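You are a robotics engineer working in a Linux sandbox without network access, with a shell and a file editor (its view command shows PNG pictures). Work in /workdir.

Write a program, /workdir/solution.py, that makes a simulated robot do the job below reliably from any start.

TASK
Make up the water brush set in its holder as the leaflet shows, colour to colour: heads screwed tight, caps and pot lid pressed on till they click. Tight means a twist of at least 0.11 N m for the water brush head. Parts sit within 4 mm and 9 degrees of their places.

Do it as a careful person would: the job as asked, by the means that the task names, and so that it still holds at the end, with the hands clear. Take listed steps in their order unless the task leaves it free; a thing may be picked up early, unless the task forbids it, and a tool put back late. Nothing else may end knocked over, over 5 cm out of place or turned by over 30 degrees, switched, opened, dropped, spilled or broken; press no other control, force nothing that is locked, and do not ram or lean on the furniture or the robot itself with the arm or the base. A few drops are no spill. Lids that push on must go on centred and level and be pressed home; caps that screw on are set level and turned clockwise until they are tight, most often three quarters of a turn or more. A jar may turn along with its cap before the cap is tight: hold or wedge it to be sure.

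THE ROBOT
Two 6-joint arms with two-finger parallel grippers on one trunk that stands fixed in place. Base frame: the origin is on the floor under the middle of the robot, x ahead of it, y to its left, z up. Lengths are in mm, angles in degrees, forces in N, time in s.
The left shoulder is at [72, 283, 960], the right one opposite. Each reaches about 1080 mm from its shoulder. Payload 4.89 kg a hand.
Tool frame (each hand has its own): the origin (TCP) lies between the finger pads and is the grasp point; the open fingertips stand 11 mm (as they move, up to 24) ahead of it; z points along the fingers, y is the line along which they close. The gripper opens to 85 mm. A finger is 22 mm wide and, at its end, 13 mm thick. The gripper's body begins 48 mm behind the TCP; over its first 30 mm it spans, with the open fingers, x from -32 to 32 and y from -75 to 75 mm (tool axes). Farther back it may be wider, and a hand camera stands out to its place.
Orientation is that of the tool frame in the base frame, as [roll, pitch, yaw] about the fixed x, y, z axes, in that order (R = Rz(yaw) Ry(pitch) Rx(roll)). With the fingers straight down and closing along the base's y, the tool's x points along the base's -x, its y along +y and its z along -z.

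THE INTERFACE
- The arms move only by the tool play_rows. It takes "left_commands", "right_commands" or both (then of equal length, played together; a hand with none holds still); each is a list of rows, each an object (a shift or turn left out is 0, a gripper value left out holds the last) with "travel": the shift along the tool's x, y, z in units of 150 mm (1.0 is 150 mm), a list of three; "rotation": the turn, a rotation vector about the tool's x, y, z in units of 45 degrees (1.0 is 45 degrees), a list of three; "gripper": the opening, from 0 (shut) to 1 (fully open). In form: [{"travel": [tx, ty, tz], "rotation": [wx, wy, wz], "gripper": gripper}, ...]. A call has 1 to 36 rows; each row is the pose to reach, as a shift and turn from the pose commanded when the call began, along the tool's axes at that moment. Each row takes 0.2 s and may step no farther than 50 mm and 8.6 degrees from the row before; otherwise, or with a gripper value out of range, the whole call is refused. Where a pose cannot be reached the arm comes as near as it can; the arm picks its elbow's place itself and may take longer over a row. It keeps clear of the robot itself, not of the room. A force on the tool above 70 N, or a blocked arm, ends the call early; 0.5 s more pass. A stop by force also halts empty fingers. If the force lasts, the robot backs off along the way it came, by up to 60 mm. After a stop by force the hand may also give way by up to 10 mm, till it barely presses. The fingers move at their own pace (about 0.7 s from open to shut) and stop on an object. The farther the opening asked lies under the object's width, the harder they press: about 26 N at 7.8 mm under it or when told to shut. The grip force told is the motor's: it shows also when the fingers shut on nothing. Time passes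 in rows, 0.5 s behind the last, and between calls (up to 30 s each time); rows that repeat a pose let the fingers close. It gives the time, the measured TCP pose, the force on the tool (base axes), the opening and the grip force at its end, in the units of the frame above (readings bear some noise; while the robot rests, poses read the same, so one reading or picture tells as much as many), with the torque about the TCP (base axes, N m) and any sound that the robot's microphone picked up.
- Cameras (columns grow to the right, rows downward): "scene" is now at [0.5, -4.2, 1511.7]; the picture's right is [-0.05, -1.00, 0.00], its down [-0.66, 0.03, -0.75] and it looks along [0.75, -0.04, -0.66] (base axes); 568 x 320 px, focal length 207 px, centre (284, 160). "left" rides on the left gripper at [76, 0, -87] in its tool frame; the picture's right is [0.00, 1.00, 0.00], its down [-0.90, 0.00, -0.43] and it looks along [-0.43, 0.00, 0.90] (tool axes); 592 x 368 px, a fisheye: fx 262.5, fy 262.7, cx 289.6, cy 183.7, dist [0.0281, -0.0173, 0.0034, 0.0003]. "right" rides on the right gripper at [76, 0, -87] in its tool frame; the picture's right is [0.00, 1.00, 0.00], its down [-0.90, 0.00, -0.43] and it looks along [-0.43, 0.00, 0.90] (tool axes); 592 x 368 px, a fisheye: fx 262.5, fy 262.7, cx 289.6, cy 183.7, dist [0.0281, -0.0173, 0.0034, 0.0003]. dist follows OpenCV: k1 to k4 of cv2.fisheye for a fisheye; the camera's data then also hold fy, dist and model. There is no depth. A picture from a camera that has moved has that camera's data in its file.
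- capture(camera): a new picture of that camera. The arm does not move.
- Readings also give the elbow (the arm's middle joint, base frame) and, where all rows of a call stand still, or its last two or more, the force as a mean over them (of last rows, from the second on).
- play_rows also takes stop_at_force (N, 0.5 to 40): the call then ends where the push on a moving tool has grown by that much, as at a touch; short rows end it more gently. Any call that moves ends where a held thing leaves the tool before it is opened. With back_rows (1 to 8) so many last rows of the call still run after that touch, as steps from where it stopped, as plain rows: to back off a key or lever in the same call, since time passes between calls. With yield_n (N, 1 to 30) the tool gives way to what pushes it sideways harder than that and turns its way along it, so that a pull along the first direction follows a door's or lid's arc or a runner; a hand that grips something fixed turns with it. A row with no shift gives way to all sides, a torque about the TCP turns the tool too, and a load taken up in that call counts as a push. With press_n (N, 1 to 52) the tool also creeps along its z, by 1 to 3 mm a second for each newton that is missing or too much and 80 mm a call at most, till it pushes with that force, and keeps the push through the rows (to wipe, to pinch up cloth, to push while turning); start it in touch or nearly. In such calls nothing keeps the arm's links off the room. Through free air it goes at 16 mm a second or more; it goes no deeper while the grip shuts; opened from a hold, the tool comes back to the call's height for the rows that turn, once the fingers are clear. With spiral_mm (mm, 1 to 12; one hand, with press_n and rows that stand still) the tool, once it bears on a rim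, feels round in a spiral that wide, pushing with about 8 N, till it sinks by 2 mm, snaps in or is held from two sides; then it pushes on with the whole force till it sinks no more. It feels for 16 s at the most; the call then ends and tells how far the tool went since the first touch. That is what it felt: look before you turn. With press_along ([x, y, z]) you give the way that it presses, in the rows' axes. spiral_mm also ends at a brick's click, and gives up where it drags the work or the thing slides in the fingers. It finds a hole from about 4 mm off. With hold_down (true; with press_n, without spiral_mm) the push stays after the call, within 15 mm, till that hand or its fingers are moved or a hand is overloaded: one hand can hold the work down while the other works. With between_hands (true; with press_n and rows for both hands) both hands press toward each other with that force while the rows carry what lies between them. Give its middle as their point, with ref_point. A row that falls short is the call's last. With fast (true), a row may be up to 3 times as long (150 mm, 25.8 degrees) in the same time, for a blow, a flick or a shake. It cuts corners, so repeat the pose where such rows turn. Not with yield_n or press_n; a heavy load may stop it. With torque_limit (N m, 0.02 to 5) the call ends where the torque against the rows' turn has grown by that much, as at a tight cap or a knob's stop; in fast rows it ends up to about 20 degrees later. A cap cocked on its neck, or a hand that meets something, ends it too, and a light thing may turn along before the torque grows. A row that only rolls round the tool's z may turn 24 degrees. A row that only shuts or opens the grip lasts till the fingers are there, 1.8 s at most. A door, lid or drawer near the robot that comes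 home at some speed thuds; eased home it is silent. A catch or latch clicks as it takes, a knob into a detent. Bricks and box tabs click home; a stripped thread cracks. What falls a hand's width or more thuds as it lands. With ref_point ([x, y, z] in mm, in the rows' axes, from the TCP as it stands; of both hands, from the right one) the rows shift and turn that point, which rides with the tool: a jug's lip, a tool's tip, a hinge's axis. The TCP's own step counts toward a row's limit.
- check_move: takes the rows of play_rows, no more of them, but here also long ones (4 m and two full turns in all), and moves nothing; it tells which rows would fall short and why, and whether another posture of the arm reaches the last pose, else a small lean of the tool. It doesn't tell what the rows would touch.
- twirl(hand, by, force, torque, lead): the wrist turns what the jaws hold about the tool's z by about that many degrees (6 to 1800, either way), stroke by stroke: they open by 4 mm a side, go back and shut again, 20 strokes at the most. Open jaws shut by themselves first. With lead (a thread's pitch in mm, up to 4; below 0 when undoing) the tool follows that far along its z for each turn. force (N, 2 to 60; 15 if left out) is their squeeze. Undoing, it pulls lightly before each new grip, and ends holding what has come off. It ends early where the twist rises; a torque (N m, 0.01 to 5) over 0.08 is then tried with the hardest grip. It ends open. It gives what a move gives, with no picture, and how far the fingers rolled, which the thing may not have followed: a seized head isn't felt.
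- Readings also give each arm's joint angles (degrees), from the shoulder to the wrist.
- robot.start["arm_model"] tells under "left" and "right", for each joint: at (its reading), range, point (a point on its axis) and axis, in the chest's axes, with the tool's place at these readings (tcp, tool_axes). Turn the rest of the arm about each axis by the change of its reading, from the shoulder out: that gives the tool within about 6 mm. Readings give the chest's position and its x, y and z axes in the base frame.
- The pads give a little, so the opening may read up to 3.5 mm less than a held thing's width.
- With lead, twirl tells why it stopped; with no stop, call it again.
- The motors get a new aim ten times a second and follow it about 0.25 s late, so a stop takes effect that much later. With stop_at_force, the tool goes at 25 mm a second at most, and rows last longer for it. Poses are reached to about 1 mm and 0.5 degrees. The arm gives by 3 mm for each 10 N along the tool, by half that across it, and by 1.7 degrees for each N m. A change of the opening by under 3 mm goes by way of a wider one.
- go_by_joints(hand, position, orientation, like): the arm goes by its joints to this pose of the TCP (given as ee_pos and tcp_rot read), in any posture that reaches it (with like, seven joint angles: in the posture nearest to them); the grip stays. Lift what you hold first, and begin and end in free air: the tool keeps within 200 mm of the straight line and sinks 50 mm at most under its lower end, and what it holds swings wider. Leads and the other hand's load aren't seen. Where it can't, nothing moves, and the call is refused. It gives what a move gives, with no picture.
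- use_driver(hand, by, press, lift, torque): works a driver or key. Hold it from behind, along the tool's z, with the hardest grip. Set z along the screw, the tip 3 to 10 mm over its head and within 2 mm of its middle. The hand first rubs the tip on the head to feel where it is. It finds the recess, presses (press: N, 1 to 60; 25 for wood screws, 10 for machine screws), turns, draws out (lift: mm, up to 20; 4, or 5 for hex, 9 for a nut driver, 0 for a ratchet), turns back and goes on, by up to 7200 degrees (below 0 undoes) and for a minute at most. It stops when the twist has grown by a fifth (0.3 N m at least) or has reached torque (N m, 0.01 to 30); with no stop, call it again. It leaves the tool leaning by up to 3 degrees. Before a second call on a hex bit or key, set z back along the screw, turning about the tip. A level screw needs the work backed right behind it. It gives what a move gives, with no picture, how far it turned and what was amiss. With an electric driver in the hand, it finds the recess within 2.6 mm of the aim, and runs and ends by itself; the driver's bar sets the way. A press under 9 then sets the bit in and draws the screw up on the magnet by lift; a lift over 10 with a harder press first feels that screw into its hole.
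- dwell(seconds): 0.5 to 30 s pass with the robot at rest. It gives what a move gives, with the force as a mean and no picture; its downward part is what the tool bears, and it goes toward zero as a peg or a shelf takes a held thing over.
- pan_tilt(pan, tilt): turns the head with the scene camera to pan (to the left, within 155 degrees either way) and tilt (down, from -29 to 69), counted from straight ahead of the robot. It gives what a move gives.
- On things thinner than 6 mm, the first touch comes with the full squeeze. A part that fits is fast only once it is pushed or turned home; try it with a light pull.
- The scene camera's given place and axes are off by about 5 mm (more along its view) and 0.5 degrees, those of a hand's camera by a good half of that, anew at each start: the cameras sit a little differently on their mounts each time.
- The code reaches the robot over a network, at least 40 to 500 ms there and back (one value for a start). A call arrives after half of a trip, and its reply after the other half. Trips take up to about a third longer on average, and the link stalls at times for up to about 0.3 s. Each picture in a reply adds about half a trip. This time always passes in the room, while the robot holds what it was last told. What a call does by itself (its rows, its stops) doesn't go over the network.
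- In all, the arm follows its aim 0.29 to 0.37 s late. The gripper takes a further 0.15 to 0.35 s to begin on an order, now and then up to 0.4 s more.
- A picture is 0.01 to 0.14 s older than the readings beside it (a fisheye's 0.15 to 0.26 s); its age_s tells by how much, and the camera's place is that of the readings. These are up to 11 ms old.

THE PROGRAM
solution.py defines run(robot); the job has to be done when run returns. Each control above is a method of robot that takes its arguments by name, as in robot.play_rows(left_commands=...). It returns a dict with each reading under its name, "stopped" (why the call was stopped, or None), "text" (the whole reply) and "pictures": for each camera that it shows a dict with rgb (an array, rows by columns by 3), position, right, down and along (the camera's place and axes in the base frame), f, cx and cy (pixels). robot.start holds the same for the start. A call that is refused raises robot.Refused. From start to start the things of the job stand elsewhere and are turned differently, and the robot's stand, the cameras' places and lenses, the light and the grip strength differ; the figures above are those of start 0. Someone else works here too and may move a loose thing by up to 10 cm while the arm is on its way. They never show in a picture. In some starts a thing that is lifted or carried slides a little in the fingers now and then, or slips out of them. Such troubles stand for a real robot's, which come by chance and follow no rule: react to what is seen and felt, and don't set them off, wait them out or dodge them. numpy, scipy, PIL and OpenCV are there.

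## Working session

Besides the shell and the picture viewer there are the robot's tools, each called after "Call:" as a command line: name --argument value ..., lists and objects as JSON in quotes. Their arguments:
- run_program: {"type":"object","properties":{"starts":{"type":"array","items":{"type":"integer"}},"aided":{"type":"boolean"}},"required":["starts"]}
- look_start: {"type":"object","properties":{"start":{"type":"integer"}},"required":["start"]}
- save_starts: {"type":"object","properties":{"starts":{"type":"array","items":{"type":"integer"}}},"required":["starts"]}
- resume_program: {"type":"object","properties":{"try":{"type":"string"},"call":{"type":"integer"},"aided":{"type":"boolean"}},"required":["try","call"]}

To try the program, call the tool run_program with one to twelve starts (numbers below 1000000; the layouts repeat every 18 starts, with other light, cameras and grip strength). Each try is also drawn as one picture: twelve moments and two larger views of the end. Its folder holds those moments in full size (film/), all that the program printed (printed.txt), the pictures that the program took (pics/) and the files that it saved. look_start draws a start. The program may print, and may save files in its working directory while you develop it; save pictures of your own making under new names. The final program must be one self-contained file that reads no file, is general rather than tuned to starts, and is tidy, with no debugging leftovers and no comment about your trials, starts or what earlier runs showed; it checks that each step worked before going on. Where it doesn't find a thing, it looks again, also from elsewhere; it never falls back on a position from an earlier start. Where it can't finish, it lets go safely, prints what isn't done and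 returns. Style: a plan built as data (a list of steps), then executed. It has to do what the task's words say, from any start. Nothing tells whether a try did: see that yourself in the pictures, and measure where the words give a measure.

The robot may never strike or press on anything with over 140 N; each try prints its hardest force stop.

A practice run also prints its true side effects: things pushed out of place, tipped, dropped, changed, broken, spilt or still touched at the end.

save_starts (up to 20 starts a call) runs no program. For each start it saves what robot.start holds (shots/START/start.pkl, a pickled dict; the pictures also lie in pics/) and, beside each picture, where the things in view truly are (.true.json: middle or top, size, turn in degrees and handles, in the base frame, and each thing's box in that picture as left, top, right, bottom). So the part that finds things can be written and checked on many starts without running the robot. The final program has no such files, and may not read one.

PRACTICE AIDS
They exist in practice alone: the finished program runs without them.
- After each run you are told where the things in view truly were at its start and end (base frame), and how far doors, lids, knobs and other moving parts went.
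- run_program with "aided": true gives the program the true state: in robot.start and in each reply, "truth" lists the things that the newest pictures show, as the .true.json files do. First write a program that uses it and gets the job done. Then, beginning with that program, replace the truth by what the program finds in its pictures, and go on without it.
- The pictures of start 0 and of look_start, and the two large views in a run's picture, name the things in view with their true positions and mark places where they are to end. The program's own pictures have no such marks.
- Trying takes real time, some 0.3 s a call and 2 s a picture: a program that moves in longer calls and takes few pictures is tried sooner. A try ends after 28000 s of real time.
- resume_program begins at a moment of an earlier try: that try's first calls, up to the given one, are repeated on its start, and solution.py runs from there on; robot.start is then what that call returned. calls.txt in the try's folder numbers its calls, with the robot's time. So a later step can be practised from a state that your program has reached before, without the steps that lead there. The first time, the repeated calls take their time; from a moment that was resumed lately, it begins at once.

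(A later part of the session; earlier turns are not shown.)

```bash
cd /workdir; cat src/e_bench.py src/f_handle.py
```

```text
# ---------------------------------------------------------------- free space

LEAFLET_FOOT, LEAFLET_SLOPE = 38.0, 0.36
CLUTTER_HEIGHT, FAR_END = 28.0, box_corners((-300, 400, 0), (100, 690, 85))
HOVER, FLYING_HEIGHT, HOME = 60.0, 55.0, 3.0


class Room:
    """The free space over the table: a height map of the things on it, with the leaflet behind."""

    LOW, SIZE = vec(-450, -600, -HOLDER_HEIGHT), (600, 1300)

    def __init__(self, holder, bodies, leaflet):
        self.origin, self.leaflet = holder.pose[:3, 3] + self.LOW, leaflet - self.LOW[0]
        heights = np.zeros(self.SIZE, np.uint8)
        for body in sorted((body - self.origin for body in bodies), key=lambda body: body[:, 2].max()):
            hull = cv2.convexHull(np.int32(body[:, 1::-1] + 0.5))
            cv2.fillConvexPoly(heights, hull, int(np.clip(body[:, 2].max() + 0.5, 1, 255)))
        self.levels = [(top, cv2.distanceTransform(np.uint8(heights < top), cv2.DIST_L2, 5))
                       for top in np.unique(heights)[1:]]

    def clearance(self, points):
        """The least distance of these points from anything; room below them counts threefold."""
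        x, y, z = (points - self.origin).T
        cells = np.ravel_multi_index((np.int32(x + 0.5), np.int32(y + 0.5)), self.SIZE, mode="clip")
        squares = min((distance.take(cells) ** 2 + 9 * np.maximum(z - top, 0) ** 2).min()
                      for top, distance in self.levels)
        return min(np.sqrt(squares) - 0.5, (self.leaflet + LEAFLET_SLOPE * z - x).min())

    def flies(self, points):
        """Whether these points are well above the table and all that is on it."""
        return points[:, 2].min() > self.origin[2] + FLYING_HEIGHT and self.clearance(points - 8 * Z) > 6


# ---------------------------------------------------------------- the bench

# Where the hands look from: (place, heading, lean). The survey's places count from the holder.
LOOKOUTS = [("right", (700, -20, 1000), 0, 20), ("left", (700, 170, 1000), 0, 20),
            ("right", (700, -210, 1000), 0, 20), ("left", (620, 20, 1050), 0, 12),
            ("right", (800, 0, 1020), 15, 30)]
SURVEY = [("right", (-130, -200, 130), 0, 5), ("right", (-90, -190, 130), -80, 0),
          ("right", (-60, -80, 90), 50, 42), ("right", (-70, -50, 110), 85, 0), ("right", (-90, -20, 110), 0, 8),
          ("left", (-130, 290, 130), 0, 5), ("left", (-90, 200, 130), 80, 0), ("left", (-60, 10, 90), -50, 42),
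          ("left", (-70, 0, 110), -85, 0), ("left", (-130, 130, 130), 0, 5), ("left", (-60, -20, 100), 20, 12)]
SURVEY_SHIFTS = [vec(0, 0, 0), vec(-45, 55, 10), vec(-25, -55, 25)]


@dataclass
class Load:
    """A part in a hand: its pose in the tool frame, and the tool pose at which it was taken."""
    arm: Arm
    part: Part
    hold: np.ndarray
    source: np.ndarray

    @property
    def foot(self):
        return carry(self.arm.pose, self.hold[:3, 3])


class Bench:
    """The robot at its table, and what it knows of the things there."""

    def __init__(self, robot):
        self.robot = robot
        self.arms = {name: Arm(robot, name) for name in ("right", "left")}
        self.cameras = {arm: Camera() for arm in self.arms.values()}
        self.parts = [Part(kind, colour) for kind in (BARREL, CAP, HEAD) for colour in COLOURS]
        self.parts += [Part(LID, "yellow"), Part(POT, "white")]
        self.holder = self.seen = self.load = self.working = None
        self.fixtures, self.plan, self.table_area, self.calibrated = [], [], None, False

    def part(self, kind, colour=None):
        return next(part for part in self.parts if part.kind is kind and colour in (None, part.colour))

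    @property
    def table(self):
        return self.holder.pose[2, 3] - HOLDER_HEIGHT

    def room(self, *without):
        """The free space, were these parts not there. No part stands behind the leaflet's foot."""
        bodies = [carry(self.holder.pose, body) for body in HOLDER_SOLIDS + [FAR_END]] + self.fixtures
        bodies += [body for part in self.parts if part.pose is not None and part not in without
                   for body in part.solids]
        depths = [part.middle[0] - self.holder.pose[0, 3] + 25 for part in without if part.pose is not None]
        return Room(self.holder, bodies, max(depths + [LEAFLET_FOOT]))

    def look(self, arm):
        reply = self.robot.capture(camera=arm.name)
        record(self, arm, reply)  #DEV
        return View(self.cameras[arm], reply["pictures"][arm.name], arm.pose, arm.gap)

    def travel(self, arm, goal, gap=None, settle=0):
        """Takes the hand, with its load, from one pose in free air to another, no higher than needed."""
        if self.working is not arm:
            self.park()
            self.working = arm
        room, points = self.room(), hand_skin(round(max(arm.gap, gap or 0)))
        if self.load:
            points = np.vstack([points, carry(self.load.hold, self.load.part.kind.skin)])
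        step, start = 25.0 if self.load else 40.0, arm.pose
        for level in min(start[2, 3], goal[2, 3]) + np.arange(0, 260, 12):
            over = [arm.within_reach(shifted(p, max(level - p[2, 3], 0) * Z)) for p in (start, goal)]
            if all(room.flies(carry(arm.within_reach(p), points)) for p in arm.line(*over, 15.0)):
                path = arm.line(start, over[0], step) + arm.line(*over, step) + arm.line(over[1], goal, step)
                sabotage(self, arm, path)  #DEV
                arm.play([arm.within_reach(p) for p in path] + [goal] * settle, gap)
                return
        raise Setback(f"no free way for the {arm.name} arm")

    def park(self):
        if self.working:
            self.travel(self.working, self.working.rest)
            self.working = None

    def find_holder(self):
        for arm in self.arms.values():
            arm.move(arm.rest)
        for name, place, heading, lean in LOOKOUTS:
            arm = self.arms[name]
            arm.move(arm.within_reach(pose(place, attitude(heading, lean)), 25), settle=3)
            self.holder = spot_holder(self.look(arm))
            if self.holder:
                self.working = arm
                return
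            arm.move(arm.rest)
        raise Setback("the holder is nowhere to be seen")

    def look_round(self, shift):
        room, views = self.room(), []
        for name, offset, heading, lean in SURVEY:
            arm = self.arms[name]
            goal = arm.within_reach(pose(self.holder.pose[:3, 3] + offset + shift, attitude(heading, lean)), 25)
            while not room.flies(carry(goal, hand_skin(FULL_GAP))):
                goal = arm.within_reach(shifted(goal, vec(-5, 0, 10)), 25)
            self.travel(arm, goal, FULL_GAP, settle=3)
            views.append(self.look(arm))
        return views

    def survey(self):
        """Finds all parts, looking again from elsewhere if one is missing."""
        for shift in SURVEY_SHIFTS:
            self.seen = None
            views = self.look_round(shift)
            self.calibrated = self.calibrated or (calibrate(self.holder, views) or 0) > 0.6
            if self.calibrated:
                self.seen = Survey(self.holder, views)
                self.chart_parts()
                self.chart_fixtures()
                if all(part.pose is not None for part in self.parts):
                    return
        if not self.calibrated:
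            raise Setback("the holder's place is unclear")

    def chart_parts(self):
        """A part that has been handled is looked for on its seat first, unless another one covers it."""
        covered = [part for step in self.plan if step.part.placed for part in step.stack]
        handled = [step for step in self.plan if step.begun and step.part not in covered]
        for step in handled:
            step.part.pose = on_seat(step.part, step.seat(self), self.seen.views)
        seated = covered + [step.part for step in handled if step.part.pose is not None]
        for part in seated:
            self.seen.take_out(part)
        for part in self.parts:
            if part not in seated:
                part.placed = False
                found = self.seen.locate(part)
                part.pose = part.pose if found is None else found
                log('found', part, None if found is None else part.middle, round(self.seen.score, 2), off(part))  #DEV
        for step in handled:
            step.review(self)

    def chart_fixtures(self):
        seen = self.seen
        board = [] if seen.board is None else [carry(seen.board, body) for body in [BOARD] + PEGS]
        known = [carry(self.holder.pose, body) for body in HOLDER_SOLIDS] + board
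        known += [body for part in self.parts if part.pose is not None for body in part.solids]
        self.fixtures = board + [np.c_[points[:, :2], np.full(len(points), self.table + CLUTTER_HEIGHT)]
                                 for points in seen.strangers(known)]
        if self.table_area is None:
            covered = carry(inverse(self.holder.pose), np.vstack(known))
            self.table_area = covered.min(0), covered.max(0)


def on_seat(part, seat, views):
    """The pose of a part that stands on its seat or not quite down on it, or None."""
    kind, best = part.kind, (0.28, None)
    patches = Part(kind, part.colour, placed=True).patches
    views = nearest_views(views, seat[:3, 3] + kind.body_length * Z)
    for height in (0, 4, 8) if views else ():
        where, match = fit(patches, shifted(seat, height * Z), views, (0.7, 0.7, 3, 0.7, 0.7, 0.01))
        if match and kind is not POT:
            inside = solid([(kind.body_length - depth, kind.depth / 2 - 3) for depth in (3, 6, 9)])
            match *= min(consensus(views, [part.colour], carry(where, inside)).mean() / 0.4, 1)
        log('   on_seat', part, height, where[:3, 3] - seat[:3, 3], where[:2, 2] * 57.3, match)  #DEV
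        if match and where[2, 3] > seat[2, 3] - 3.5:
            best = max(best, (match, where), key=lambda rival: rival[0])
    return best[1]


# ---------------------------------------------------------------- ways to hold a part

@dataclass(frozen=True)
class Handling:
    """How a kind of part is held and set in place. Heights count from its foot or from its seat."""
    lean: float     # of the hand that holds it upright
    height: float   # of the pads' lowest edge then
    behind: float   # how far that edge is behind the part's axis
    lying: float    # where along a lying part it is held to be raised
    gap: float      # the opening of the fingers round it
    mouth: float    # the height at which it can first meet something
    landing: float  # the height that it gets below once it has found its way


HANDLING = {BARREL: Handling(45, 52, 11, 66, 27, 28, 3), HEAD: Handling(25, 2.5, 4, 11, 25, 7.5, 6),
            CAP: Handling(25, 11, 14, 26, 25, 31, 3.5), POT: Handling(15, 24, 8, 30, 56, 14, 3),
            LID: Handling(12, 2, 9, 6, 62, 8, 4)}
RAISING_LEAN = 45.0
HEADINGS = sorted(range(-170, 181, 10), key=abs)
AMPLE, ENOUGH, SCANT = 9.0, 2.5, 0.5
IN_FINGERS, SLIDE_PIXELS = (2, 0.3, 2, 0.01, 3, 0.01), 3.2


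def standing_grasp(kind, foot, heading):
    how = HANDLING[kind]
    return pinch(foot + how.height * Z - how.behind * toward(heading), heading, how.lean, kind.width)


def lying_grasp(kind, where, distance, heading, lean, behind=0.0, camera_up=False):
    underside = carry(where, distance * Z) - (kind.depth / 2 - 1.3) * Z
    return pinch(underside - behind * toward(heading), heading, lean, kind.width, camera_up)


def fetching_grasps(kind, where):
    """Tool poses from which the part can go straight to its seat."""
    if where[2, 2] < 0.7:
        return [lying_grasp(kind, where, HANDLING[kind].lying, bearing(-where[:, 2]), RAISING_LEAN, camera_up=True)]
    headings = bearing(where[:, 0]) + vec(0, 180) if kind is BARREL else HEADINGS
    return [standing_grasp(kind, where[:3, 3], heading) for heading in headings]


def shifting_grasps(kind, where):
    """Tool poses from which the part can be set down elsewhere."""
    if where[2, 2] > 0.7:
        point = where[:3, 3] + HANDLING[kind].height * Z
        return fetching_grasps(kind, where) + [
            pinch(point - behind * toward(heading), heading, lean, kind.width)
            for (lean, behind), heading in product(((0, 11), (0, 17), (15, 15.5)), HEADINGS) if kind is not BARREL]
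    return [lying_grasp(kind, where, share * kind.body_length, bearing(way * where[:, 2]), lean, behind, camera_up)
            for share, (lean, behind), camera_up, way in
            product((0.5, 0.35, 0.65, 0.2, 0.8), ((0, 11), (15, 9), (30, 4)), (False, True), (1, -1))]


def hold_of(tool, where):
    """A part's pose in the tool frame, once the fingers have centred it between them."""
    hold = inverse(tool) @ where
    axis = unit(hold[:3, 2] * (1, 0, 1))
    return pose(hold[:3, 3] * (1, 0, 1), np.c_[np.cross(Y, axis), Y, axis])


def seating_grasps(kind, seat, hold):
    """Tool poses that put a part, held like this, on its seat."""
    return [seat @ pose(rotation=turn(heading * Z)) @ inverse(hold)
            for heading in ((0, 180) if kind is BARREL else HEADINGS)]


def lift_off(kind):
    """How far the hand rises from a part that stands in its place."""
    return kind.length - HANDLING[kind].height + 15


def margin(arm, room, kind, tool, rise):
    """The room round the open hand at this pose, if the arm can come straight down to it."""
    if not arm.reaches(tool, shifted(tool, rise * Z)):
        return -np.inf
    return min(np.floor(2 * room.clearance(carry(tool, hand_skin(HANDLING[kind].gap)))) / 2, AMPLE)


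def roomiest(arm, room, kind, tools, rise=HOVER):
    """The first of these poses with the greatest margin, as (margin, pose)."""
    best = (-np.inf, None)
    for tool in tools:
        best = max(best, (margin(arm, room, kind, tool, rise), tool), key=lambda rival: rival[0])
        if best[0] == AMPLE:
            break
    return best


# ---------------------------------------------------------------- taking and leaving parts

def nearest_arms(bench, point):
    return sorted(bench.arms.values(), key=lambda arm: np.linalg.norm(point - arm.root))


def grip_part(bench, arm, part, grasp):
    """Comes down from above onto a grasp and shuts the fingers on the part."""
    if arm.feel(grasp, force=6, step=5):
        raise Setback(f"something is in the way of the {part}")
    arm.trim(grasp, fingertip(part.kind.width) * Z, tolerance=0.6)
    bench.load = Load(arm, part, hold_of(arm.pose, part.pose), arm.pose)
    arm.grip(0)
    log('gripped', part, arm.name, arm.gap, arm.reading('gripper_force'))  #DEV
    check_load(bench)


def check_load(bench):
    load = bench.load
    if abs(load.arm.gap - load.part.kind.width) > 2.5:
        bench.load = None
        raise Setback(f"the {load.part} is not in the fingers")


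def check_hold(bench):
    """Looks whether the load has slid in the fingers."""
    load, view = bench.load, bench.look(bench.load.arm)
    expected, ends = view.tool @ load.hold, [0 * Z, load.part.kind.body_length * Z]
    where, _ = fit(load.part.patches, expected, [view], IN_FINGERS, view.tool[:3, :3], reaches=(14, 9, 6, 4, 3, 2, 2))
    slide = np.abs(view.project(carry(where, ends)) - view.project(carry(expected, ends))).max()
    log('in hand 1', held_off(bench), 'slide', slide, 'match', _)  #DEV
    if slide > SLIDE_PIXELS:
        load.hold = hold_of(view.tool, where)
        raise Setback(f"the {load.part} has slid in the fingers")


def pick_up(bench, arm, part, grasp):
    """Makes sure from close by where the part is, takes it and lifts it."""
    bench.travel(arm, shifted(grasp, HOVER * Z), HANDLING[part.kind].gap, settle=3)
    where, match = fit(part.patches, part.pose, [bench.look(arm)], SLIDING)
    log('hover', part, arm.name, 'match', match, 'moved', where[:3, 3] - part.pose[:3, 3], 'before', off(part), 'after', off(part, where))  #DEV
    if match is not None and match < 0.4:
        part.pose = None
        raise Setback(f"the {part} is no longer where it was")
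    grasp, part.pose = where @ inverse(part.pose) @ grasp, where
    grip_part(bench, arm, part, grasp)
    part.pose = None
    arm.rise(HOVER)


def put_down(bench, tool):
    """Sets the load down at this tool pose and lets go of it."""
    arm, part, hold = bench.load.arm, bench.load.part, bench.load.hold
    bench.travel(arm, shifted(tool, HOVER * Z))
    arm.feel(shifted(tool, 12 * Z), force=4, step=5) or arm.feel(shifted(tool, -3 * Z), force=3, step=2)
    part.pose, bench.load = arm.pose @ hold, None
    log('put down', part, 'height', (arm.pose - tool)[2, 3])  #DEV
    arm.grip(HANDLING[part.kind].gap)
    arm.rise(HOVER)
    if part.pose[2, 3] > (tool @ hold)[2, 3] + 4:
        raise Setback(f"the {part} came down on something")
    part.pose = resting(part.kind, part.pose, bench.seen.support_under(part.middle))


def plan_seating(bench, step, arm, hold):
    kind = step.part.kind
    return roomiest(arm, bench.room(step.part, *step.stack), kind, seating_grasps(kind, step.seat(bench), hold),
                    max(lift_off(kind), HANDLING[kind].mouth + 15))


def plan_fetch(bench, step):
    """The best way to take the part straight to its seat, as (margin, arm, grasp)."""
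    part, room, best = step.part, bench.room(step.part), (-np.inf, None, None)
    for arm in nearest_arms(bench, part.middle):
        spare, grasp = roomiest(arm, room, part.kind, fetching_grasps(part.kind, part.pose))
        if spare > best[0] and plan_seating(bench, step, arm, hold_of(grasp, part.pose))[0] >= ENOUGH:
            best = (spare, arm, grasp)
    return best


def free_spots(bench, part, room):
    """Poses on open table for a part, standing or lying as it does now; the nearest come first."""
    kind, (low, high) = part.kind, bench.table_area
    spots = [carry(bench.holder.pose, (x, y, 0))
             for x, y in product(*(np.arange(a + 25, b - 25, 15) for a, b in zip(low[:2], high[:2])))]
    for spot in sorted(spots, key=lambda spot: np.linalg.norm(spot - part.middle)):
        for heading in range(-120, 121, 15):
            where = resting(kind, along(Z if part.upright else -toward(heading), spot, kind), bench.table)
            where = swung(where, spot, heading * part.upright)
            if room.clearance(carry(where, kind.skin)) > AMPLE:
                yield where


def plan_shift(bench, step, least):
    """A way to move the part to where it can be fetched from, as (arm, grasp, tool pose there)."""
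    part, kind, room = step.part, step.part.kind, bench.room(step.part)
    takes = [(*roomiest(arm, room, kind, shifting_grasps(kind, part.pose)), arm)
             for arm in nearest_arms(bench, part.middle)]
    takes = sorted((take for take in takes if take[0] >= least), key=lambda take: -take[0])
    level = resting(kind, part.pose, bench.table)
    usual = hold_of(fetching_grasps(kind, level)[0], level)
    seaters = [arm for arm in bench.arms.values() if plan_seating(bench, step, arm, usual)[0] >= ENOUGH]
    spots = list(free_spots(bench, part, room)) if takes else []
    for wanted, (spare, grasp, arm), where in product((AMPLE, 2 * ENOUGH), takes, spots):
        hold = hold_of(grasp, part.pose)
        tool = min((where @ pose(rotation=turn(spin * Z)) @ inverse(hold) for spin in (0, 180)),
                   key=lambda p: round(p[2, 2], 1))
        if margin(arm, room, kind, tool, HOVER) >= wanted and any(
                roomiest(other, room, kind, fetching_grasps(kind, where))[0] >= wanted for other in seaters):
            log('shift', part, arm.name, 'margin', spare, wanted, 'from', part.middle, 'to', carry(where, kind.body_length / 2 * Z), round(bearing(-where[:, 2])))  #DEV
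            return arm, grasp, tool
    return None


def make_way(bench, step, least):
    """Moves the part to a better spot or, if it is hemmed in, a loose part next to it. Tells whether it did."""
    def distance(other):
        return cdist(*(carry(part.pose, part.kind.skin) for part in (step.part, other.part))).min()

    loose = [other for other in bench.plan if not other.part.placed and other.part.pose is not None]
    for other in sorted((other for other in loose if distance(other) < 35), key=distance):
        shift = plan_shift(bench, other, least)
        if shift:
            arm, grasp, tool = shift
            pick_up(bench, arm, other.part, grasp)
            put_down(bench, tool)
            return True
    return False
```

```bash
cd /workdir; cat src/g_steps.py src/h_dev.py dev/build.py
```

```text
# ---------------------------------------------------------------- the actions

POKES = [vec(0, 0, 0)] + [radius * toward(heading) for radius, apart in ((0.9, 60), (1.8, 40))
                          for heading in range(0, 360, apart)]
TIGHT, THREAD_LEAD, MOST_TURNS = 0.11, 1.5, 6
HOME_FORCE = 30.0
PATIENCE = 8


def fetch(bench, step):
    """Takes the part into a hand in such a way that it can go on its seat."""
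    if step.part.placed:
        return
    if step.part.pose is None:
        raise Setback(f"the {step.part} is nowhere to be seen")
    least = ENOUGH
    for _ in range(6):
        spare, arm, grasp = plan_fetch(bench, step)
        log('fetch', step.part, spare, arm and arm.name, None if grasp is None else round(bearing(grasp[:, 2])))  #DEV
        if spare >= least:
            return pick_up(bench, arm, step.part, grasp)
        if not make_way(bench, step, least):
            least = max(least - 2, SCANT)
    raise Setback(f"there is no way to take the {step.part}")


def set_in_place(bench, step):
    """Lowers the part onto its seat, feeling round for the way in if it meets a rim."""
    if step.part.placed:
        return
    load, how, seat = bench.load, HANDLING[step.part.kind], step.seat(bench)
    arm = load.arm
    spare, tool = plan_seating(bench, step, arm, load.hold)
    if spare < SCANT:
        raise Setback(f"there is no room to set the {step.part} in place")
    bench.travel(arm, shifted(tool, (how.mouth + 15) * Z), settle=3)
    log('above seat, margin', spare, 'heading', round(bearing(tool[:, 2])))  #DEV
    check_load(bench)
    if step.setbacks < PATIENCE // 2:
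        check_hold(bench)
    arm.sounds = ""
    for poke in POKES:
        over, under = shifted(tool, poke + (how.mouth + 3) * Z), shifted(tool, poke - 4.5 * Z)
        arm.move(over, step=8)
        arm.trim(over, load.hold[:3, 3])
        arm.feel(under, force=3, step=1.2)
        if how.landing < load.foot[2] - seat[2, 3] < how.mouth - 6:
            log('   rubs at', load.foot - seat[:3, 3])  #DEV
            arm.feel(under, force=8, step=1.2)
        height = load.foot[2] - seat[2, 3]
        log('   poke', poke[:2], 'foot', load.foot - seat[:3, 3], arm.sounds.split())  #DEV
        if height < -HOME:
            break
        if height < how.landing:
            step.part.pose, step.part.placed = arm.pose @ load.hold, True
            return
    raise Setback(f"the {step.part} does not find its seat")


def press_home(bench, step):
    """Pushes the part down until it clicks or will go no farther."""
    part = step.part
    if part.fast:
        return
    if not bench.load:
        room, tools = bench.room(part, *step.stack), fetching_grasps(part.kind, part.pose)
        spare, grasp, arm = max(((*roomiest(arm, room, part.kind, tools, lift_off(part.kind)), arm)
                                 for arm in bench.arms.values()), key=lambda take: take[0])
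        if spare < SCANT:
            raise Setback(f"there is no room to press the {part}")
        bench.travel(arm, shifted(grasp, lift_off(part.kind) * Z), HANDLING[part.kind].gap)
        grip_part(bench, arm, part, grasp)
        arm.sounds = ""
    arm = bench.load.arm
    for _ in range(24):
        clicked = "snap" in arm.sounds
        arm.play([shifted(arm.pose, -1.5 * Z)] * 2)
        log('   press', bench.load.foot - step.seat(bench)[:3, 3], arm.reading('wrist_force'), arm.sounds.split())  #DEV
        if clicked or arm.reading("wrist_force")[2] > HOME_FORCE:
            part.fast = True
            return
    raise Setback(f"the {part} does not click")


def let_go(bench, step):
    """Opens the hand, rises and looks whether the part stands on its seat."""
    if bench.load:
        arm, part, bench.load = bench.load.arm, step.part, None
        arm.grip(HANDLING[part.kind].gap)
        arm.rise(lift_off(part.kind), settle=3)
        where = on_seat(part, step.seat(bench), [bench.look(arm)])
        log('let go', part, off(part), None if where is None else off(part, where), 'seat', off(part, step.seat(bench)))  #DEV
        if where is None:
            raise Setback(f"the {part} is not on its seat")
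        part.pose = where


def plan_stroke(bench, step):
    """The arm that can turn the part farthest at one go, and the headings of that stroke, clockwise."""
    part, room = step.part, bench.room(step.part, *step.stack)
    best = (None, [])
    for arm in nearest_arms(bench, part.middle):
        stroke = []
        for heading in range(110, -111, -5):
            grasp = standing_grasp(part.kind, step.seat(bench)[:3, 3], heading)
            free = margin(arm, room, part.kind, grasp, lift_off(part.kind) + 5) >= 2 * ENOUGH
            stroke = stroke + [heading] if free else []
            best = max(best, (arm, stroke), key=lambda rival: len(rival[1]))
    arm, stroke = best
    if len(stroke) < 6:
        raise Setback(f"there is no room to turn the {part}")
    surplus = max(len(stroke) - 19, 0) // 2
    return arm, stroke[surplus:len(stroke) - surplus]


def twist(arm, axis):
    """The torque about a vertical axis that resists a clockwise turn."""
    torques = []
    for _ in range(6):
        arm.wait()
        lever = (arm.pose[:3, 3] - axis) / 1000
        torques.append(arm.reading("moment")[2] + np.cross(lever, arm.reading("mean force"))[2])
    log('      torques', np.array(torques) * 100, 'force', arm.reading('mean force'), 'moment', arm.reading('moment'), true_turns(arm, axis))  #DEV
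    return np.mean(torques)


def screw_tight(bench, step):
    """Turns the head clockwise, stroke by stroke, until it resists with the twist that is asked."""
    part, seat = step.part, step.seat(bench)[:3, 3]
    if part.fast:
        return
    arm, stroke = plan_stroke(bench, step)
    log('stroke', arm.name, stroke[0], stroke[-1])  #DEV
    height, turned = float(np.clip(part.pose[2, 3] - seat[2], 0, 4.5)), 0
    way_back = [*np.linspace(stroke[-1], stroke[0], int(len(stroke) / 1.5) + 2)[1:], stroke[0]]

    def grasp(heading):
        sunk = THREAD_LEAD * (turned + stroke[0] - heading) / 360
        return standing_grasp(part.kind, seat + (max(height - sunk, 0) + 0.7) * Z, heading)

    bench.travel(arm, shifted(grasp(stroke[0]), lift_off(part.kind) * Z), HANDLING[part.kind].gap)
    grip_part(bench, arm, part, grasp(stroke[0]))
    while turned < 360 * MOST_TURNS:
        arm.play([grasp(heading) for heading in stroke[1:]], torque_limit=0.12)
        heading, twists = bearing(arm.pose[:, 2]), [0, 0]
        while heading > stroke[-1] + 2:
            twists.append(twist(arm, seat))
            log('   twist', f"{twists[-1]:.3f}", 'at', round(heading), 'turned', round(turned + stroke[0] - heading), arm.sounds.split())  #DEV
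            if twists[-1] > TIGHT + 0.035 or np.mean(twists[-3:]) > TIGHT + 0.02:
                part.fast = True
                return
            heading -= np.clip(30 * (TIGHT + 0.055 - twists[-1]), 1.5, 4)
            arm.move(grasp(heading))
        turned += stroke[0] - stroke[-1]
        arm.grip(HANDLING[part.kind].gap)
        arm.play([grasp(heading) for heading in way_back])
        arm.grip(0)
        check_load(bench)
    raise Setback(f"the {part} does not get tight")


def check_home(bench, step):
    part = step.part
    if part.pose[2, 3] - step.seat(bench)[2, 3] > HOME:
        raise Setback(f"the {part} is not right down on its seat")


# ---------------------------------------------------------------- the plan

@dataclass(eq=False)
class Step:
    """A part, its seat and the actions that put it there.

    The seat lies at a height over a place of the holder, on top of the parts in the stack."""
    part: Part
    place: np.ndarray
    height: float
    stack: tuple
    actions: tuple
    begun: bool = False
    setbacks: int = 0

    @property
    def done(self):
        return self.part.placed and (self.part.fast or not self.stack)

    def seat(self, bench):
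        seat = bench.holder.pose @ pose(self.place + self.height * Z)
        if self.stack and self.stack[-1].placed:
            base = self.stack[-1]
            seat[:2, 3] = carry(base.pose, base.kind.body_length * Z)[:2]
        return seat

    def review(self, bench):
        """Takes over from the part's pose, as seen afresh, how far the step has got."""
        part = self.part
        miss = np.full(3, np.inf) if part.pose is None else part.pose[:3, 3] - self.seat(bench)[:3, 3]
        part.placed = np.hypot(*miss[:2]) < 4 and abs(miss[2]) < HANDLING[part.kind].landing and part.upright
        part.fast = part.fast and part.placed and miss[2] < HOME
        log('review', part, miss, part.placed, part.fast)  #DEV


def make_plan(bench):
    """The leaflet's steps. The middle brush comes first, while there is most room round it."""
    stand = (fetch, set_in_place, let_go, check_home)
    screw_on = (fetch, set_in_place, let_go, screw_tight, let_go, check_home)
    press_on = (fetch, set_in_place, press_home, let_go, check_home)
    sockets = sorted(zip(SOCKETS, bench.holder.colours), key=lambda socket: abs(socket[0][1]))
    brushes = [(socket, *(bench.part(kind, colour) for kind in (BARREL, HEAD, CAP))) for socket, colour in sockets]
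    pot, lid = bench.part(POT), bench.part(LID)
    return ([Step(barrel, socket, 0, (), stand) for socket, barrel, _, _ in brushes]
            + [Step(head, socket, 78.5, (barrel,), screw_on) for socket, barrel, head, _ in brushes]
            + [Step(cap, socket, 94.5, (barrel, head), press_on) for socket, barrel, head, cap in brushes]
            + [Step(pot, RECESS, 0, (), stand), Step(lid, RECESS, 34, (pot,), press_on)])


def free_hands(bench):
    """Leaves the hands empty and above the work. A loose part goes back to where it was taken."""
    arm, load = bench.working, bench.load
    if load and not load.part.placed and abs(arm.gap - load.part.kind.width) < 6:
        try:
            arm.rise(HOVER / 2)
            return put_down(bench, load.source)
        except Setback as setback:
            print(f"Could not put the {load.part} back: {setback}.")
    bench.load = None
    if load or arm and not bench.room().flies(carry(arm.pose, hand_skin(round(arm.gap)))):
        arm.grip(arm.gap + 9)
        arm.rise(HOVER)


def perform(bench, step):
    """Goes through a step's actions. Tells whether they all worked."""
    step.begun = True
    try:
        for action in step.actions:
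            action(bench, step)
    except (Setback, bench.robot.Refused) as setback:
        print(f"Setback: {setback}.")
        log('SETBACK', setback)  #DEV
        step.setbacks += 1
        return False
    log('DONE', step.part)  #DEV
    return True


def carry_out(bench):
    """Works through the plan. A fresh look follows each setback, and a last one the last step."""
    for _ in range(3 * PATIENCE):
        try:
            free_hands(bench)
            bench.survey()
        except (Setback, bench.robot.Refused) as setback:
            print(f"Setback: {setback}.")
            log('SETBACK', setback)  #DEV
            continue
        to_do = [step for step in bench.plan if not step.done]
        if not to_do or to_do[0].setbacks >= PATIENCE:
            return
        for step in to_do:
            if not perform(bench, step):
                break


def run(robot):
    bench = Bench(robot)
    begin(bench)  #DEV
    try:
        bench.find_holder()
        bench.plan = make_plan(bench)
        carry_out(bench)
        free_hands(bench)
        bench.park()
    except (Setback, robot.Refused) as setback:
        print(f"Giving up: {setback}.")
    finish(bench)  #DEV
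    undone = [str(step.part) for step in bench.plan if not step.done] if bench.plan else ["the whole set"]
    print(f"Not done: {', '.join(undone)}." if undone else "The water brush set is made up.")


import pickle, time, os
DEBUG = False
RECORDS, LATEST = [], {'truth': None, 'bench': None}
TRUE_NAMES = {'barrel': 'water brush barrel', 'head': 'water brush head', 'cap': 'water brush cap', 'lid': 'water pot lid', 'pot': 'water pot'}
np.set_printoptions(precision=1, suppress=True, linewidth=200)


LOGFILE = None


def begin(bench):
    global LOGFILE
    LOGFILE = open('log.txt', 'w')
    LATEST['bench'] = bench


def now():
    b = LATEST['bench']
    return max(a.reply.get('time', 0) for a in b.arms.values()) if b else 0


def log(*items):
    print(f"[{now():.0f} #{len(RECORDS)}]", *(round(float(i), 2) if isinstance(i, (float, np.floating)) else i for i in items), file=LOGFILE, flush=True)


def record(bench, arm, reply):
    LATEST['truth'] = reply.get('truth')
    LATEST.setdefault('pool', []).append(reply.get('truth') or [])
    L = bench.load
    pic = {k: v for k, v in reply['pictures'][arm.name].items() if k != 'rgb'}
    RECORDS.append(dict(cam=arm.name, tool=arm.pose, gap=arm.gap, truth=reply.get('truth'), time=now(), pic=pic, mount=bench.cameras[arm].mount,
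                        load=L and (L.part.kind.name, L.part.colour, L.hold),
                        parts=[(p.kind.name, p.colour, p.pose, p.placed) for p in bench.parts],
                        holder=bench.holder and (bench.holder.pose, bench.holder.colours)))
    pickle.dump(RECORDS, open('records.pkl', 'wb'))


def true_one(kind, centre):
    for T in LATEST.get('pool', [])[::-1][:11]:
        T = [t for t in T if t['name'] == TRUE_NAMES[kind.name] and np.linalg.norm(centre - t['centre']) < 30]
        if T:
            return min(T, key=lambda t: np.linalg.norm(centre - t['centre']))


def off(part, where=None):
    where = part.pose if where is None else where
    if where is None:
        return ''
    c = carry(where, part.kind.length / 2 * Z)
    t = true_one(part.kind, c)
    return '' if t is None else f"<off {c - t['centre']} tilt {np.degrees(np.arccos(min(where[2, 2], 1))):.0f}/{t['tilt']} z {t['foot_top_z']}>"


def held_off(bench):
    L = bench.load
    return off(L.part, L.arm.pose @ L.hold)


def finish(bench):
    log('finished')


def true_turns(arm, axis):
    LATEST['bench'].look(arm); T = LATEST['truth'] or []
    return [(t['name'][-4:], t['yaw'], t['tilt']) for t in T if 'water brush' in t['name'] and np.hypot(*(np.array(t['centre'][:2]) - axis[:2])) < 8]


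import random
DROPS = random.sample(['head', 'head', 'cap', 'lid', 'pot'], 2)


def sabotage(bench, arm, path):
    import random
    L = bench.load
    if L and L.part.kind.name in DROPS and random.random() < 0.6:
        DROPS.remove(L.part.kind.name)
        n = random.randint(1, len(path))
        arm.play([arm.within_reach(p) for p in path[:n]])
        log('DROPPING', L.part, 'foot', L.foot)
        arm.grip(arm.gap + 8); arm.grip(0)
        raise Setback('dropped on purpose')
import glob,sys,re
final='final' in sys.argv
out=''
for f in sorted(glob.glob('/workdir/src/[a-z]_*.py')):
    if final and 'dev' in f.split('/')[-1]: continue
    s=open(f).read()
    if final: s=''.join(l for l in s.splitlines(True) if not l.rstrip().endswith('#DEV'))
    out+=s
open('/workdir/solution.py','w').write(out)
compile(out,'solution.py','exec'); print(len(out.splitlines()),'lines')
```

```bash
cd /workdir; cat dev/t6.py; echo -----; cat dev/t11.py; echo -----; cat dev/lib.py; echo ----; cat dev/brief.py; ls runs | tail -30; free -m; nproc
```

```text
# offline planning through all steps with a fake robot
exec(open('dev/lib.py').read())
class Fake:
    Refused=KeyError
    def __init__(s): s.start=pickle.load(open('shots/0/start.pkl','rb'))
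W=pickle.load(open('dev/surveys.pkl','rb'))
K={k.name:k for k in (BARREL,HEAD,CAP,POT,LID)}
def setpose(arm,p):
    arm.reply=dict(arm.reply); arm.reply[arm.name+'_ee_pos']=p[:3,3]; arm.reply[arm.name+'_tcp_rot']=Rotation.from_matrix(p[:3,:3]).as_euler('xyz',degrees=True)
def play(self,poses,gap=None,**k):
    prev=self.pose
    for p in poses:
        d=inverse(prev)@p; assert np.linalg.norm(d[:3,3])<48 and np.linalg.norm(turn_of(d[:3,:3]))<8.3,(d[:3,3],turn_of(d[:3,:3])); prev=p
        assert abs(self.posture(p)[3])<175,self.posture(p)
    play.rows+=len(poses); play.top=max(play.top,max(p[2,3] for p in poses))
    setpose(self,poses[-1])
    if gap is not None: self.reply[self.name+'_finger_gap']=gap
Arm.play=play
def make(s):
    w=W[s]; b=Bench(Fake()); b.holder=Holder(*w['holder'])
    for (k,c,p),part in zip(w['parts'],b.parts): part.pose=p
    board=[carry(w['board'],x) for x in [BOARD]+PEGS]
    b.fixtures=board+[np.c_[p[:,:2],np.full(len(p),b.table+28)] for p in w['strangers']]
    known=[carry(b.holder.pose,x) for x in HOLDER_SOLIDS]+board+[x for p in b.parts for x in p.solids]
    c=carry(inverse(b.holder.pose),np.vstack(known)); b.table_area=c.min(0),c.max(0)
    for a in b.arms.values(): setpose(a,a.rest)
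    b.plan=make_plan(b); return b
def pick_up(b,arm,part,grasp):
    b.travel(arm,shifted(grasp,HOVER*Z),HANDLING[part.kind].gap); b.load=Load(arm,part,hold_of(grasp,part.pose),grasp); part.pose=None
def put_down(b,tool):
    b.travel(b.load.arm,shifted(tool,HOVER*Z)); b.load.part.pose=tool@b.load.hold; b.load=None
lines=[]
def log(*a): lines.append(' '.join(str(x) for x in a))
if __name__=='__main__':
  for s in [int(a) for a in sys.argv[1:]] or S:
    b=make(s); t=time.time(); print('=====',s,b.holder.pose[:3,3].round())
    for step in b.plan:
        lines.clear(); play.rows=play.top=0
        try:
            fetch(b,step); L=b.load
            sp,tool=plan_seating(b,step,L.arm,L.hold); b.travel(L.arm,shifted(tool,(HANDLING[step.part.kind].mouth+15)*Z))
            log('| seat',sp,round(bearing(tool[:,2])))
            step.part.pose=tool@L.hold; step.part.placed=True; b.load=None; setpose(L.arm,shifted(tool,lift_off(step.part.kind)*Z))
            if step.part.kind is HEAD:
                a,st=plan_stroke(b,step); log('| stroke',a.name,st[0],st[-1])
        except Setback as e: log('SETBACK',e); b.load=None
        print(' ; '.join(lines).replace(str(step.part),'*'),'|',step.part,play.rows,round(play.top))
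    print('time',round(time.time()-t))
-----
exec(open('dev/lib.py').read())
r=Rec('017_start15')
class Fake:
    start=pickle.load(open('shots/15/start.pkl','rb'))
b=Bench(Fake()); b.holder=r.holder; b.plan=make_plan(b)
def stage(n):
    for p in b.parts: p.pose=None; p.placed=False
    for s in b.plan[:n]: s.part.pose=s.seat(b); s.part.placed=True
def loose(kind,where,skews,leans):
    pts=carry(where,kind.skin); low=pts[:,2].min()
    for skew in skews:
      for (lean,behind),share,way,up in product(leans,(0.5,0.3,0.7,0.12,0.88),(0,180),(False,True)):
        h=bearing(where[:,2])+way+skew; f,s=toward(h),toward(h+90)
        e=carry(where,share*kind.body_length*Z)-behind*f; e[2]=low+1.5
        d=pts-e; u=d@f; l=np.radians(lean)
        sel=(u<22*np.cos(l)+2)&(u*np.sin(l)-d[:,2]*np.cos(l)<2)&(-u*np.cos(l)-d[:,2]*np.sin(l)<2)
        v=(d@s)[sel]; w=v.max()-v.min()
        if w+8<=85: yield pinch(e+s*(v.max()+v.min())/2,h,lean,kind.width,up),int(w+8),skew
L=((0,11),(0,17),(15,9),(30,4),(45,0))
rng=np.random.default_rng(0)
for kind,n,zone in ((BARREL,1,'front'),(HEAD,4,'front'),(CAP,7,'front'),(HEAD,4,'top'),(CAP,7,'top')):
    stage(n); room=b.room(); res=[]; t=time.time()
    while len(res)<30:
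        x,y=(rng.uniform(-95,-40),rng.uniform(-150,80)) if zone=='front' else (rng.uniform(-35,0),rng.uniform(-70,65))
        z=(-36 if zone=='front' else 0)+kind.depth/2
        where=along(toward(rng.uniform(0,360)),carry(b.holder.pose,(x,y,z)),kind)
        if room.clearance(carry(where,kind.skin)+3*Z*(zone=='top'))<0.4: continue
        first=999
        for tool,gap,skew in loose(kind,where,(0,20,-20,90,40,-40,65,-65),L):
            if room.clearance(carry(tool,hand_skin(gap)))>=2 and any(a.reaches(tool,shifted(tool,60*Z)) for a in b.arms.values()): first=abs(skew); break
        res.append(first)
    print(kind.name,zone,{int(k):res.count(k) for k in sorted(set(res))},round(time.time()-t),flush=True)
-----
import glob,pickle,time,sys,numpy as np,cv2
from PIL import Image
for f in sorted(glob.glob('/workdir/src/[a-z]_*.py')): exec(compile(open(f).read(),f,'exec'))
S=[1,2,3,4,5,6,8,9,12,13,14,15]
np.set_printoptions(precision=2,suppress=True,linewidth=200)
def load(s,f=None):
    D=pickle.load(open(f or f'/workdir/runs/014_start{s}/data.pkl','rb'))
    cams={'left':Camera(),'right':Camera()}
    return D,cams,[View(cams[d['cam']],d['pic'],d['tool'],d['gap']) for d in D]
def draw(view,items,scale=1,mask=False):
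    im=view.lens['rgb'].copy()
    if mask: im[view.clear<.5]//=2; im[view.clear<.5,2]+=80
    im=cv2.resize(im,None,fx=scale,fy=scale,interpolation=cv2.INTER_CUBIC)
    for pts in items:
        o=outline(view,pts)
        if o is not None:
            for u in (o[1]+.5)*scale-.5:
                if 0<=u[0]<im.shape[1]-1 and 0<=u[1]<im.shape[0]-1: im[int(round(u[1])),int(round(u[0]))]=(255,0,255)
    return im[::-1,::-1]
def sheet(ims,n=3,name='/workdir/pics/t.png'):
    ims=list(ims); ims+= [ims[0]*0]*(-len(ims)%n)
    Image.fromarray(np.vstack([np.hstack(ims[i:i+n]) for i in range(0,len(ims),n)])).save(name)
DEBUG=False
def truth_of(D):
    T={}
    for d in D:
        for t in d['truth']:
            if not any(u['name']==t['name'] and np.linalg.norm(np.subtract(u['centre'],t['centre']))<4 for u in T.values()): T[len(T)]=t
    return list(T.values())
NAMES={'barrel':'water brush barrel','head':'water brush head','cap':'water brush cap','lid':'water pot lid','pot':'water pot'}
def compare(part,where,T):
    c=carry(where,part.kind.length/2*Z)
    t=min((t for t in T if t['name']==NAMES[part.kind.name]),key=lambda t:np.linalg.norm(c-t['centre']))
    tilt=np.degrees(np.arccos(where[2,2]))
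    dy=(bearing(where[:,2])-t['yaw']-90+180)%360-180 if t['tilt']>45 else 0
    return c-t['centre'],round(tilt-t['tilt'],1),round(dy,1)
def crop(view,part,where,size=44,scale=4,reach=3,extra=()):
    c=view.project(carry(where,part.kind.length/2*Z)); o=np.round(c-size/2)
    M=np.float32([[scale,0,-scale*o[0]+(scale-1)/2],[0,scale,-scale*o[1]+(scale-1)/2]])
    im=cv2.warpAffine(view.lens['rgb'],M,(size*scale,)*2,flags=cv2.INTER_CUBIC)
    def dot(u,col):
        u=np.round(M@[*u,1]).astype(int); cv2.rectangle(im,tuple(map(int,u)),tuple(map(int,u+1)),col,-1)
    for pts,con in part.patches:
        at,sl,miss=find_edges(view,carry(where,pts),con,reach)
        for a,g,m in zip(at,sl,miss):
            dot(view.project(a),(255,0,255) if np.isfinite(m) else (0,0,0))
            if np.isfinite(m): dot(view.project(a+g*m/(g@g)),(255,255,0))
    for pts in extra:
        o2=outline(view,carry(where,pts))
        if o2:
            for u in o2[1]: dot(u,(0,255,255))
    return im[::-1,::-1]
def true_pose(t,kind):
    ax=Z if t['tilt']<5 else toward(t['yaw']+90)
    return along(ax,np.array(t['centre'])-ax*(kind.length-kind.body_length)/2,kind)
def colour_of(t,kind,V):
    if kind in(LID,POT): return 'yellow'
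    return COLOURS[consensus(V,COLOURS,np.array([carry(true_pose(t,kind),kind.body_length/2*Z)]))[0].argmax()]
def nearest(V,p,n):
    ok=[v for v in V if sample(v.clear,v.project(p[None]))[0]>.5]
    return sorted(ok,key=lambda v:np.linalg.norm(v.pose[:3,3]-p))[:n]
K={k.name:k for k in (BARREL,HEAD,CAP,POT,LID)}
class Rec:
    def __init__(s,run):
        s.dir=f'/workdir/runs/{run}'; s.R=pickle.load(open(s.dir+'/records.pkl','rb'))
        s.files=sorted((f for f in glob.glob(s.dir+'/pics/*.png') if not f.split('/')[-1].startswith('000_')),key=lambda f:int(f.split('/')[-1].split('_')[0]))
        s.cams={}
        for r in s.R: s.cams.setdefault(r['cam'],Camera()).mount=r['mount']
        s.holder=Holder(*s.R[-1]['holder']); s.log=open(s.dir+'/log.txt').read().splitlines()
    def rgb(s,i): return np.array(Image.open(s.files[i]).convert('RGB'))
    def view(s,i):
        r=s.R[i]; return View(s.cams[r['cam']],dict(r['pic'],rgb=s.rgb(i)),r['tool'],r['gap'])
    def events(s,key):
        import re
        for l in s.log:
            m=re.match(r'\[\d+ #(\d+)\]\s+'+key+r'(.*)',l)
            if m: yield int(m[1])-1,m[2].split()
    def parts(s,i): return [Part(K[k],c,p,pl) for k,c,p,pl in s.R[i]['parts']]
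----
import sys,re,glob
pat=sys.argv[1]; keys=sys.argv[2] if len(sys.argv)>2 else 'SETBACK|poke|twist|in hand 1'
for f in sorted(glob.glob(f'/workdir/runs/{pat}/log.txt')):
    print('=====',f.split('/')[-2])
    for l in open(f):
        if re.search(keys,l): print(l.rstrip()[:170])
014_start6
014_start8
014_start9
015_start0
015_start9
016_start1
016_start10
016_start11
016_start12
016_start13
016_start16
016_start17
016_start2
016_start3
016_start4
016_start5
016_start7
017_start1
017_start12
017_start14
017_start15
017_start18
017_start2
017_start21
017_start22
017_start27
017_start5
017_start6
017_start8
018_start22
               total        used        free      shared  buff/cache   available
Mem:            3987         379        3448          13         404        3607
Swap:              0           0           0
2
```

```bash
cd /workdir; sed -i 's/^DROPS = .*/DROPS = []/' src/h_dev.py; timeout 560 python dev/t6.py 2>&1 | cut -c1-200 | grep -E '=====|SETBACK|shift|time|Error|Trace' | head -100
```

```text
===== 1 [941. -20. 776.]
fetch * -inf None None ; shift * left margin 9.0 9.0 from [806.62  45.45 745.98] to [807.32  40.99 745.98] 15 ; fetch * 9.0 left 15 ; | seat 9.0 0 | green barrel 84 1000
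fetch * -inf None None ; shift * left margin 9.0 9.0 from [849.63  95.88 745.98] to [852.44 100.9  745.98] -105 ; fetch * 9.0 left -105 ; | seat 5.5 0 | blue barrel 56 874
fetch * -inf None None ; shift * left margin 9.0 9.0 from [918.88 151.39 745.98] to [912.5  130.78 745.98] -75 ; fetch * 9.0 left -75 ; | seat 5.0 0 | red barrel 69 910
time 34
===== 2 [891. -20. 776.]
fetch * -inf None None ; shift * left margin 2.5 9.0 from [798.29  25.21 746.11] to [743.8   37.74 746.11] 0 ; fetch * 9.0 left 0 ; | seat 9.0 0 | green barrel 85 1000
fetch * -inf None None ; shift * left margin 9.0 9.0 from [728.19  91.25 746.11] to [728.8   97.74 746.11] -75 ; fetch * 9.0 left -75 ; | seat 5.0 0 | blue barrel 63 874
fetch * -inf None None ; shift * left margin 3.0 9.0 from [775.81 181.65 746.11] to [743.8  157.74 746.11] 15 ; fetch * 9.0 left 15 ; | seat 5.5 0 | red barrel 82 922
time 37
===== 3 [841. -20. 776.]
fetch * -36.0 left -161 ; shift * left margin 9.0 9.0 from [685.75  42.25 745.69] to [682.51  41.93 745.7 ] 0 ; fetch * 9.0 left 0 ; | seat 9.0 0 | green barrel 82 1000
fetch * -inf None None ; shift * left margin 9.0 9.0 from [737.43 100.95 745.69] to [727.46  86.99 745.7 ] 15 ; fetch * 9.0 left 15 ; | seat 5.0 0 | blue barrel 72 874
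fetch * -inf None None ; shift * left margin 9.0 9.0 from [766.04 161.97 745.7 ] to [772.39 147.04 745.7 ] -90 ; fetch * 9.0 left -90 ; | seat 5.5 0 | red barrel 69 898
time 39
===== 4 [891. -20. 776.]
fetch * -inf None None ; shift * left margin 9.0 9.0 from [831.19  85.33 745.92] to [835.72 105.86 745.92] -90 ; fetch * 9.0 left -90 ; | seat 9.0 0 | green barrel 68 1000
fetch * -inf None None ; shift red barrel left margin 9.0 9.0 from [738.8  176.57 745.92] to [745.78 165.94 745.92] -30 ; fetch * -inf None None ; fetch * -inf None None ; shift * left margin 1.5 9.0 
time 34
===== 5 [841. -70. 776.]
fetch * -inf None None ; shift * right margin 9.0 5.0 from [746.74 -11.87 746.19] to [764.65  40.48 746.19] 60 ; fetch * 5.5 left 60 ; | seat 9.0 0 | green barrel 111 1000
fetch * -inf None None ; shift * left margin 9.0 9.0 from [683.34  49.55 746.19] to [689.65  40.38 746.19] 0 ; fetch * 9.0 left 0 ; | seat 5.0 0 | blue barrel 85 874
fetch * -inf None None ; shift * left margin 9.0 9.0 from [804.44 111.84 746.19] to [809.59  85.54 746.19] -75 ; fetch * 9.0 left -75 ; | seat 5.5 0 | red barrel 66 910
time 36
===== 6 [891. -20. 776.]
fetch * -inf None None ; shift * left margin 9.0 9.0 from [755.96  41.42 745.59] to [744.46  42.49 745.59] 15 ; fetch * 9.0 left 15 ; | seat 9.0 0 | green barrel 83 1000
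fetch * -inf None None ; shift * left margin 5.0 9.0 from [849.21 178.78 745.59] to [729.48 162.49 745.59] -45 ; fetch * 9.0 left -45 ; | seat 5.5 0 | blue barrel 71 874
fetch * -inf None None ; shift * left margin 9.0 9.0 from [862.27 119.09 745.59] to [849.47 117.47 745.59] -90 ; fetch * 9.0 left -90 ; | seat 5.0 0 | red barrel 62 898
time 37
===== 8 [890.  30. 776.]
fetch * -inf None None ; shift * left margin 9.0 9.0 from [756.25  95.39 745.83] to [ 783.75 -113.34  745.83] 120 ; fetch * 9.0 right 120 ; | seat 9.0 0 | green barrel 85 1000
fetch * -inf None None ; shift * left margin 9.0 9.0 from [768.21 142.37 745.83] to [768.6  141.65 745.83] 15 ; fetch * 9.0 left 15 ; | seat 5.0 0 | blue barrel 99 1000
fetch * -inf None None ; shift * left margin 9.0 9.0 from [816.16 186.73 745.83] to [813.58 186.68 745.83] -105 ; fetch * 9.0 left -105 ; | seat 5.5 0 | red barrel 58 886
time 36
===== 9 [891. -20. 776.]
fetch * -inf None None ; shift * left margin 9.0 9.0 from [728.13  33.46 745.79] to [803.26  57.78 745.79] 75 ; fetch * 9.0 left 75 ; | seat 9.0 0 | green barrel 78 1000
fetch * -inf None None ; shift * left margin 8.5 9.0 from [728.65  77.47 745.79] to [743.26  57.74 745.79] 0 ; fetch * 9.0 left 0 ; | seat 5.0 0 | blue barrel 75 874
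fetch * -inf None None ; shift * left margin 9.0 9.0 from [858.9  107.42 745.79] to [863.22 117.81 745.79] -45 ; fetch * 9.0 left -45 ; | seat 5.5 0 | red barrel 72 910
time 27
===== 12 [841.  30. 776.]
fetch * -inf None None ; shift * left margin 9.0 9.0 from [733.23  87.57 746.05] to [746.38  99.01 746.06] 15 ; fetch * 9.0 left 15 ; | seat 9.0 0 | green barrel 77 1000
fetch * -inf None None ; shift * left margin 9.0 9.0 from [706.12 144.33 746.06] to [716.39 144.02 746.06] 105 ; fetch * 9.0 left 105 ; | seat 5.0 0 | blue barrel 58 874
fetch * -46.0 left 156 ; shift * left margin 9.0 9.0 from [699.69 212.45 746.06] to [731.39 144.01 746.06] 45 ; fetch * 9.0 left 45 ; | seat 5.5 0 | red barrel 76 910
fetch * -0.5 left 95 ; shift * left margin 9.0 9.0 from [671.39 100.51 747.71] to [671.38  99.02 747.71] 0 ; fetch * 9.0 left 0 ; | seat 9.0 -10 ; | stroke left -20 -110 | blue head 71 915
time 34
===== 13 [891. -20. 776.]
fetch * -inf None None ; shift * left margin 9.0 9.0 from [753.18  16.97 745.76] to [757.5   13.07 745.76] -120 ; fetch * 9.0 left -120 ; | seat 9.0 0 | green barrel 64 1000
fetch * -inf None None ; shift * left margin 9.0 9.0 from [746.61 105.22 745.76] to [742.52 103.08 745.76] -120 ; fetch * 9.0 left -120 ; | seat 5.5 0 | blue barrel 55 874
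fetch * -inf None None ; shift * left margin 9.0 9.0 from [776.48 165.14 745.76] to [772.54 163.07 745.76] 30 ; fetch * 9.0 left 30 ; | seat 5.0 0 | red barrel 76 922
time 32
===== 14 [891. -70. 776.]
fetch * -inf None None ; shift * right margin 9.0 9.0 from [744.52  -4.03 745.81] to [743.34  -0.85 745.81] 0 ; fetch * 9.0 right 0 ; | seat 9.0 0 | green barrel 81 1000
fetch * -inf None None ; shift * left margin 9.0 9.0 from [727.45  46.47 745.81] to [728.29  44.14 745.81] -120 ; fetch * 9.0 left -120 ; | seat 5.0 0 | blue barrel 75 1000
fetch * -inf None None ; shift * left margin 9.0 9.0 from [754.27 127.9  745.81] to [758.23 104.17 745.81] 15 ; fetch * 9.0 left 15 ; | seat 5.5 0 | red barrel 91 922
time 31
===== 15 [891. 130. 776.]
fetch * -inf None None ; shift * left margin 8.5 9.0 from [756.14 191.32 746.02] to [722.25 198.76 746.02] -60 ; fetch * 9.0 left -60 ; | seat 9.0 0 | green barrel 79 1000
fetch * -inf None None ; shift * left margin 9.0 9.0 from [787.15 236.75 746.02] to [782.27 243.73 746.02] 15 ; fetch * 9.0 left 15 ; | seat 5.5 0 | blue barrel 79 874
fetch * -inf None None ; shift * left margin 9.0 9.0 from [855.53 322.17 746.02] to [857.3  318.7  746.02] 45 ; fetch * 9.0 left 45 ; | seat 5.0 0 | red barrel 77 922
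time 30
```

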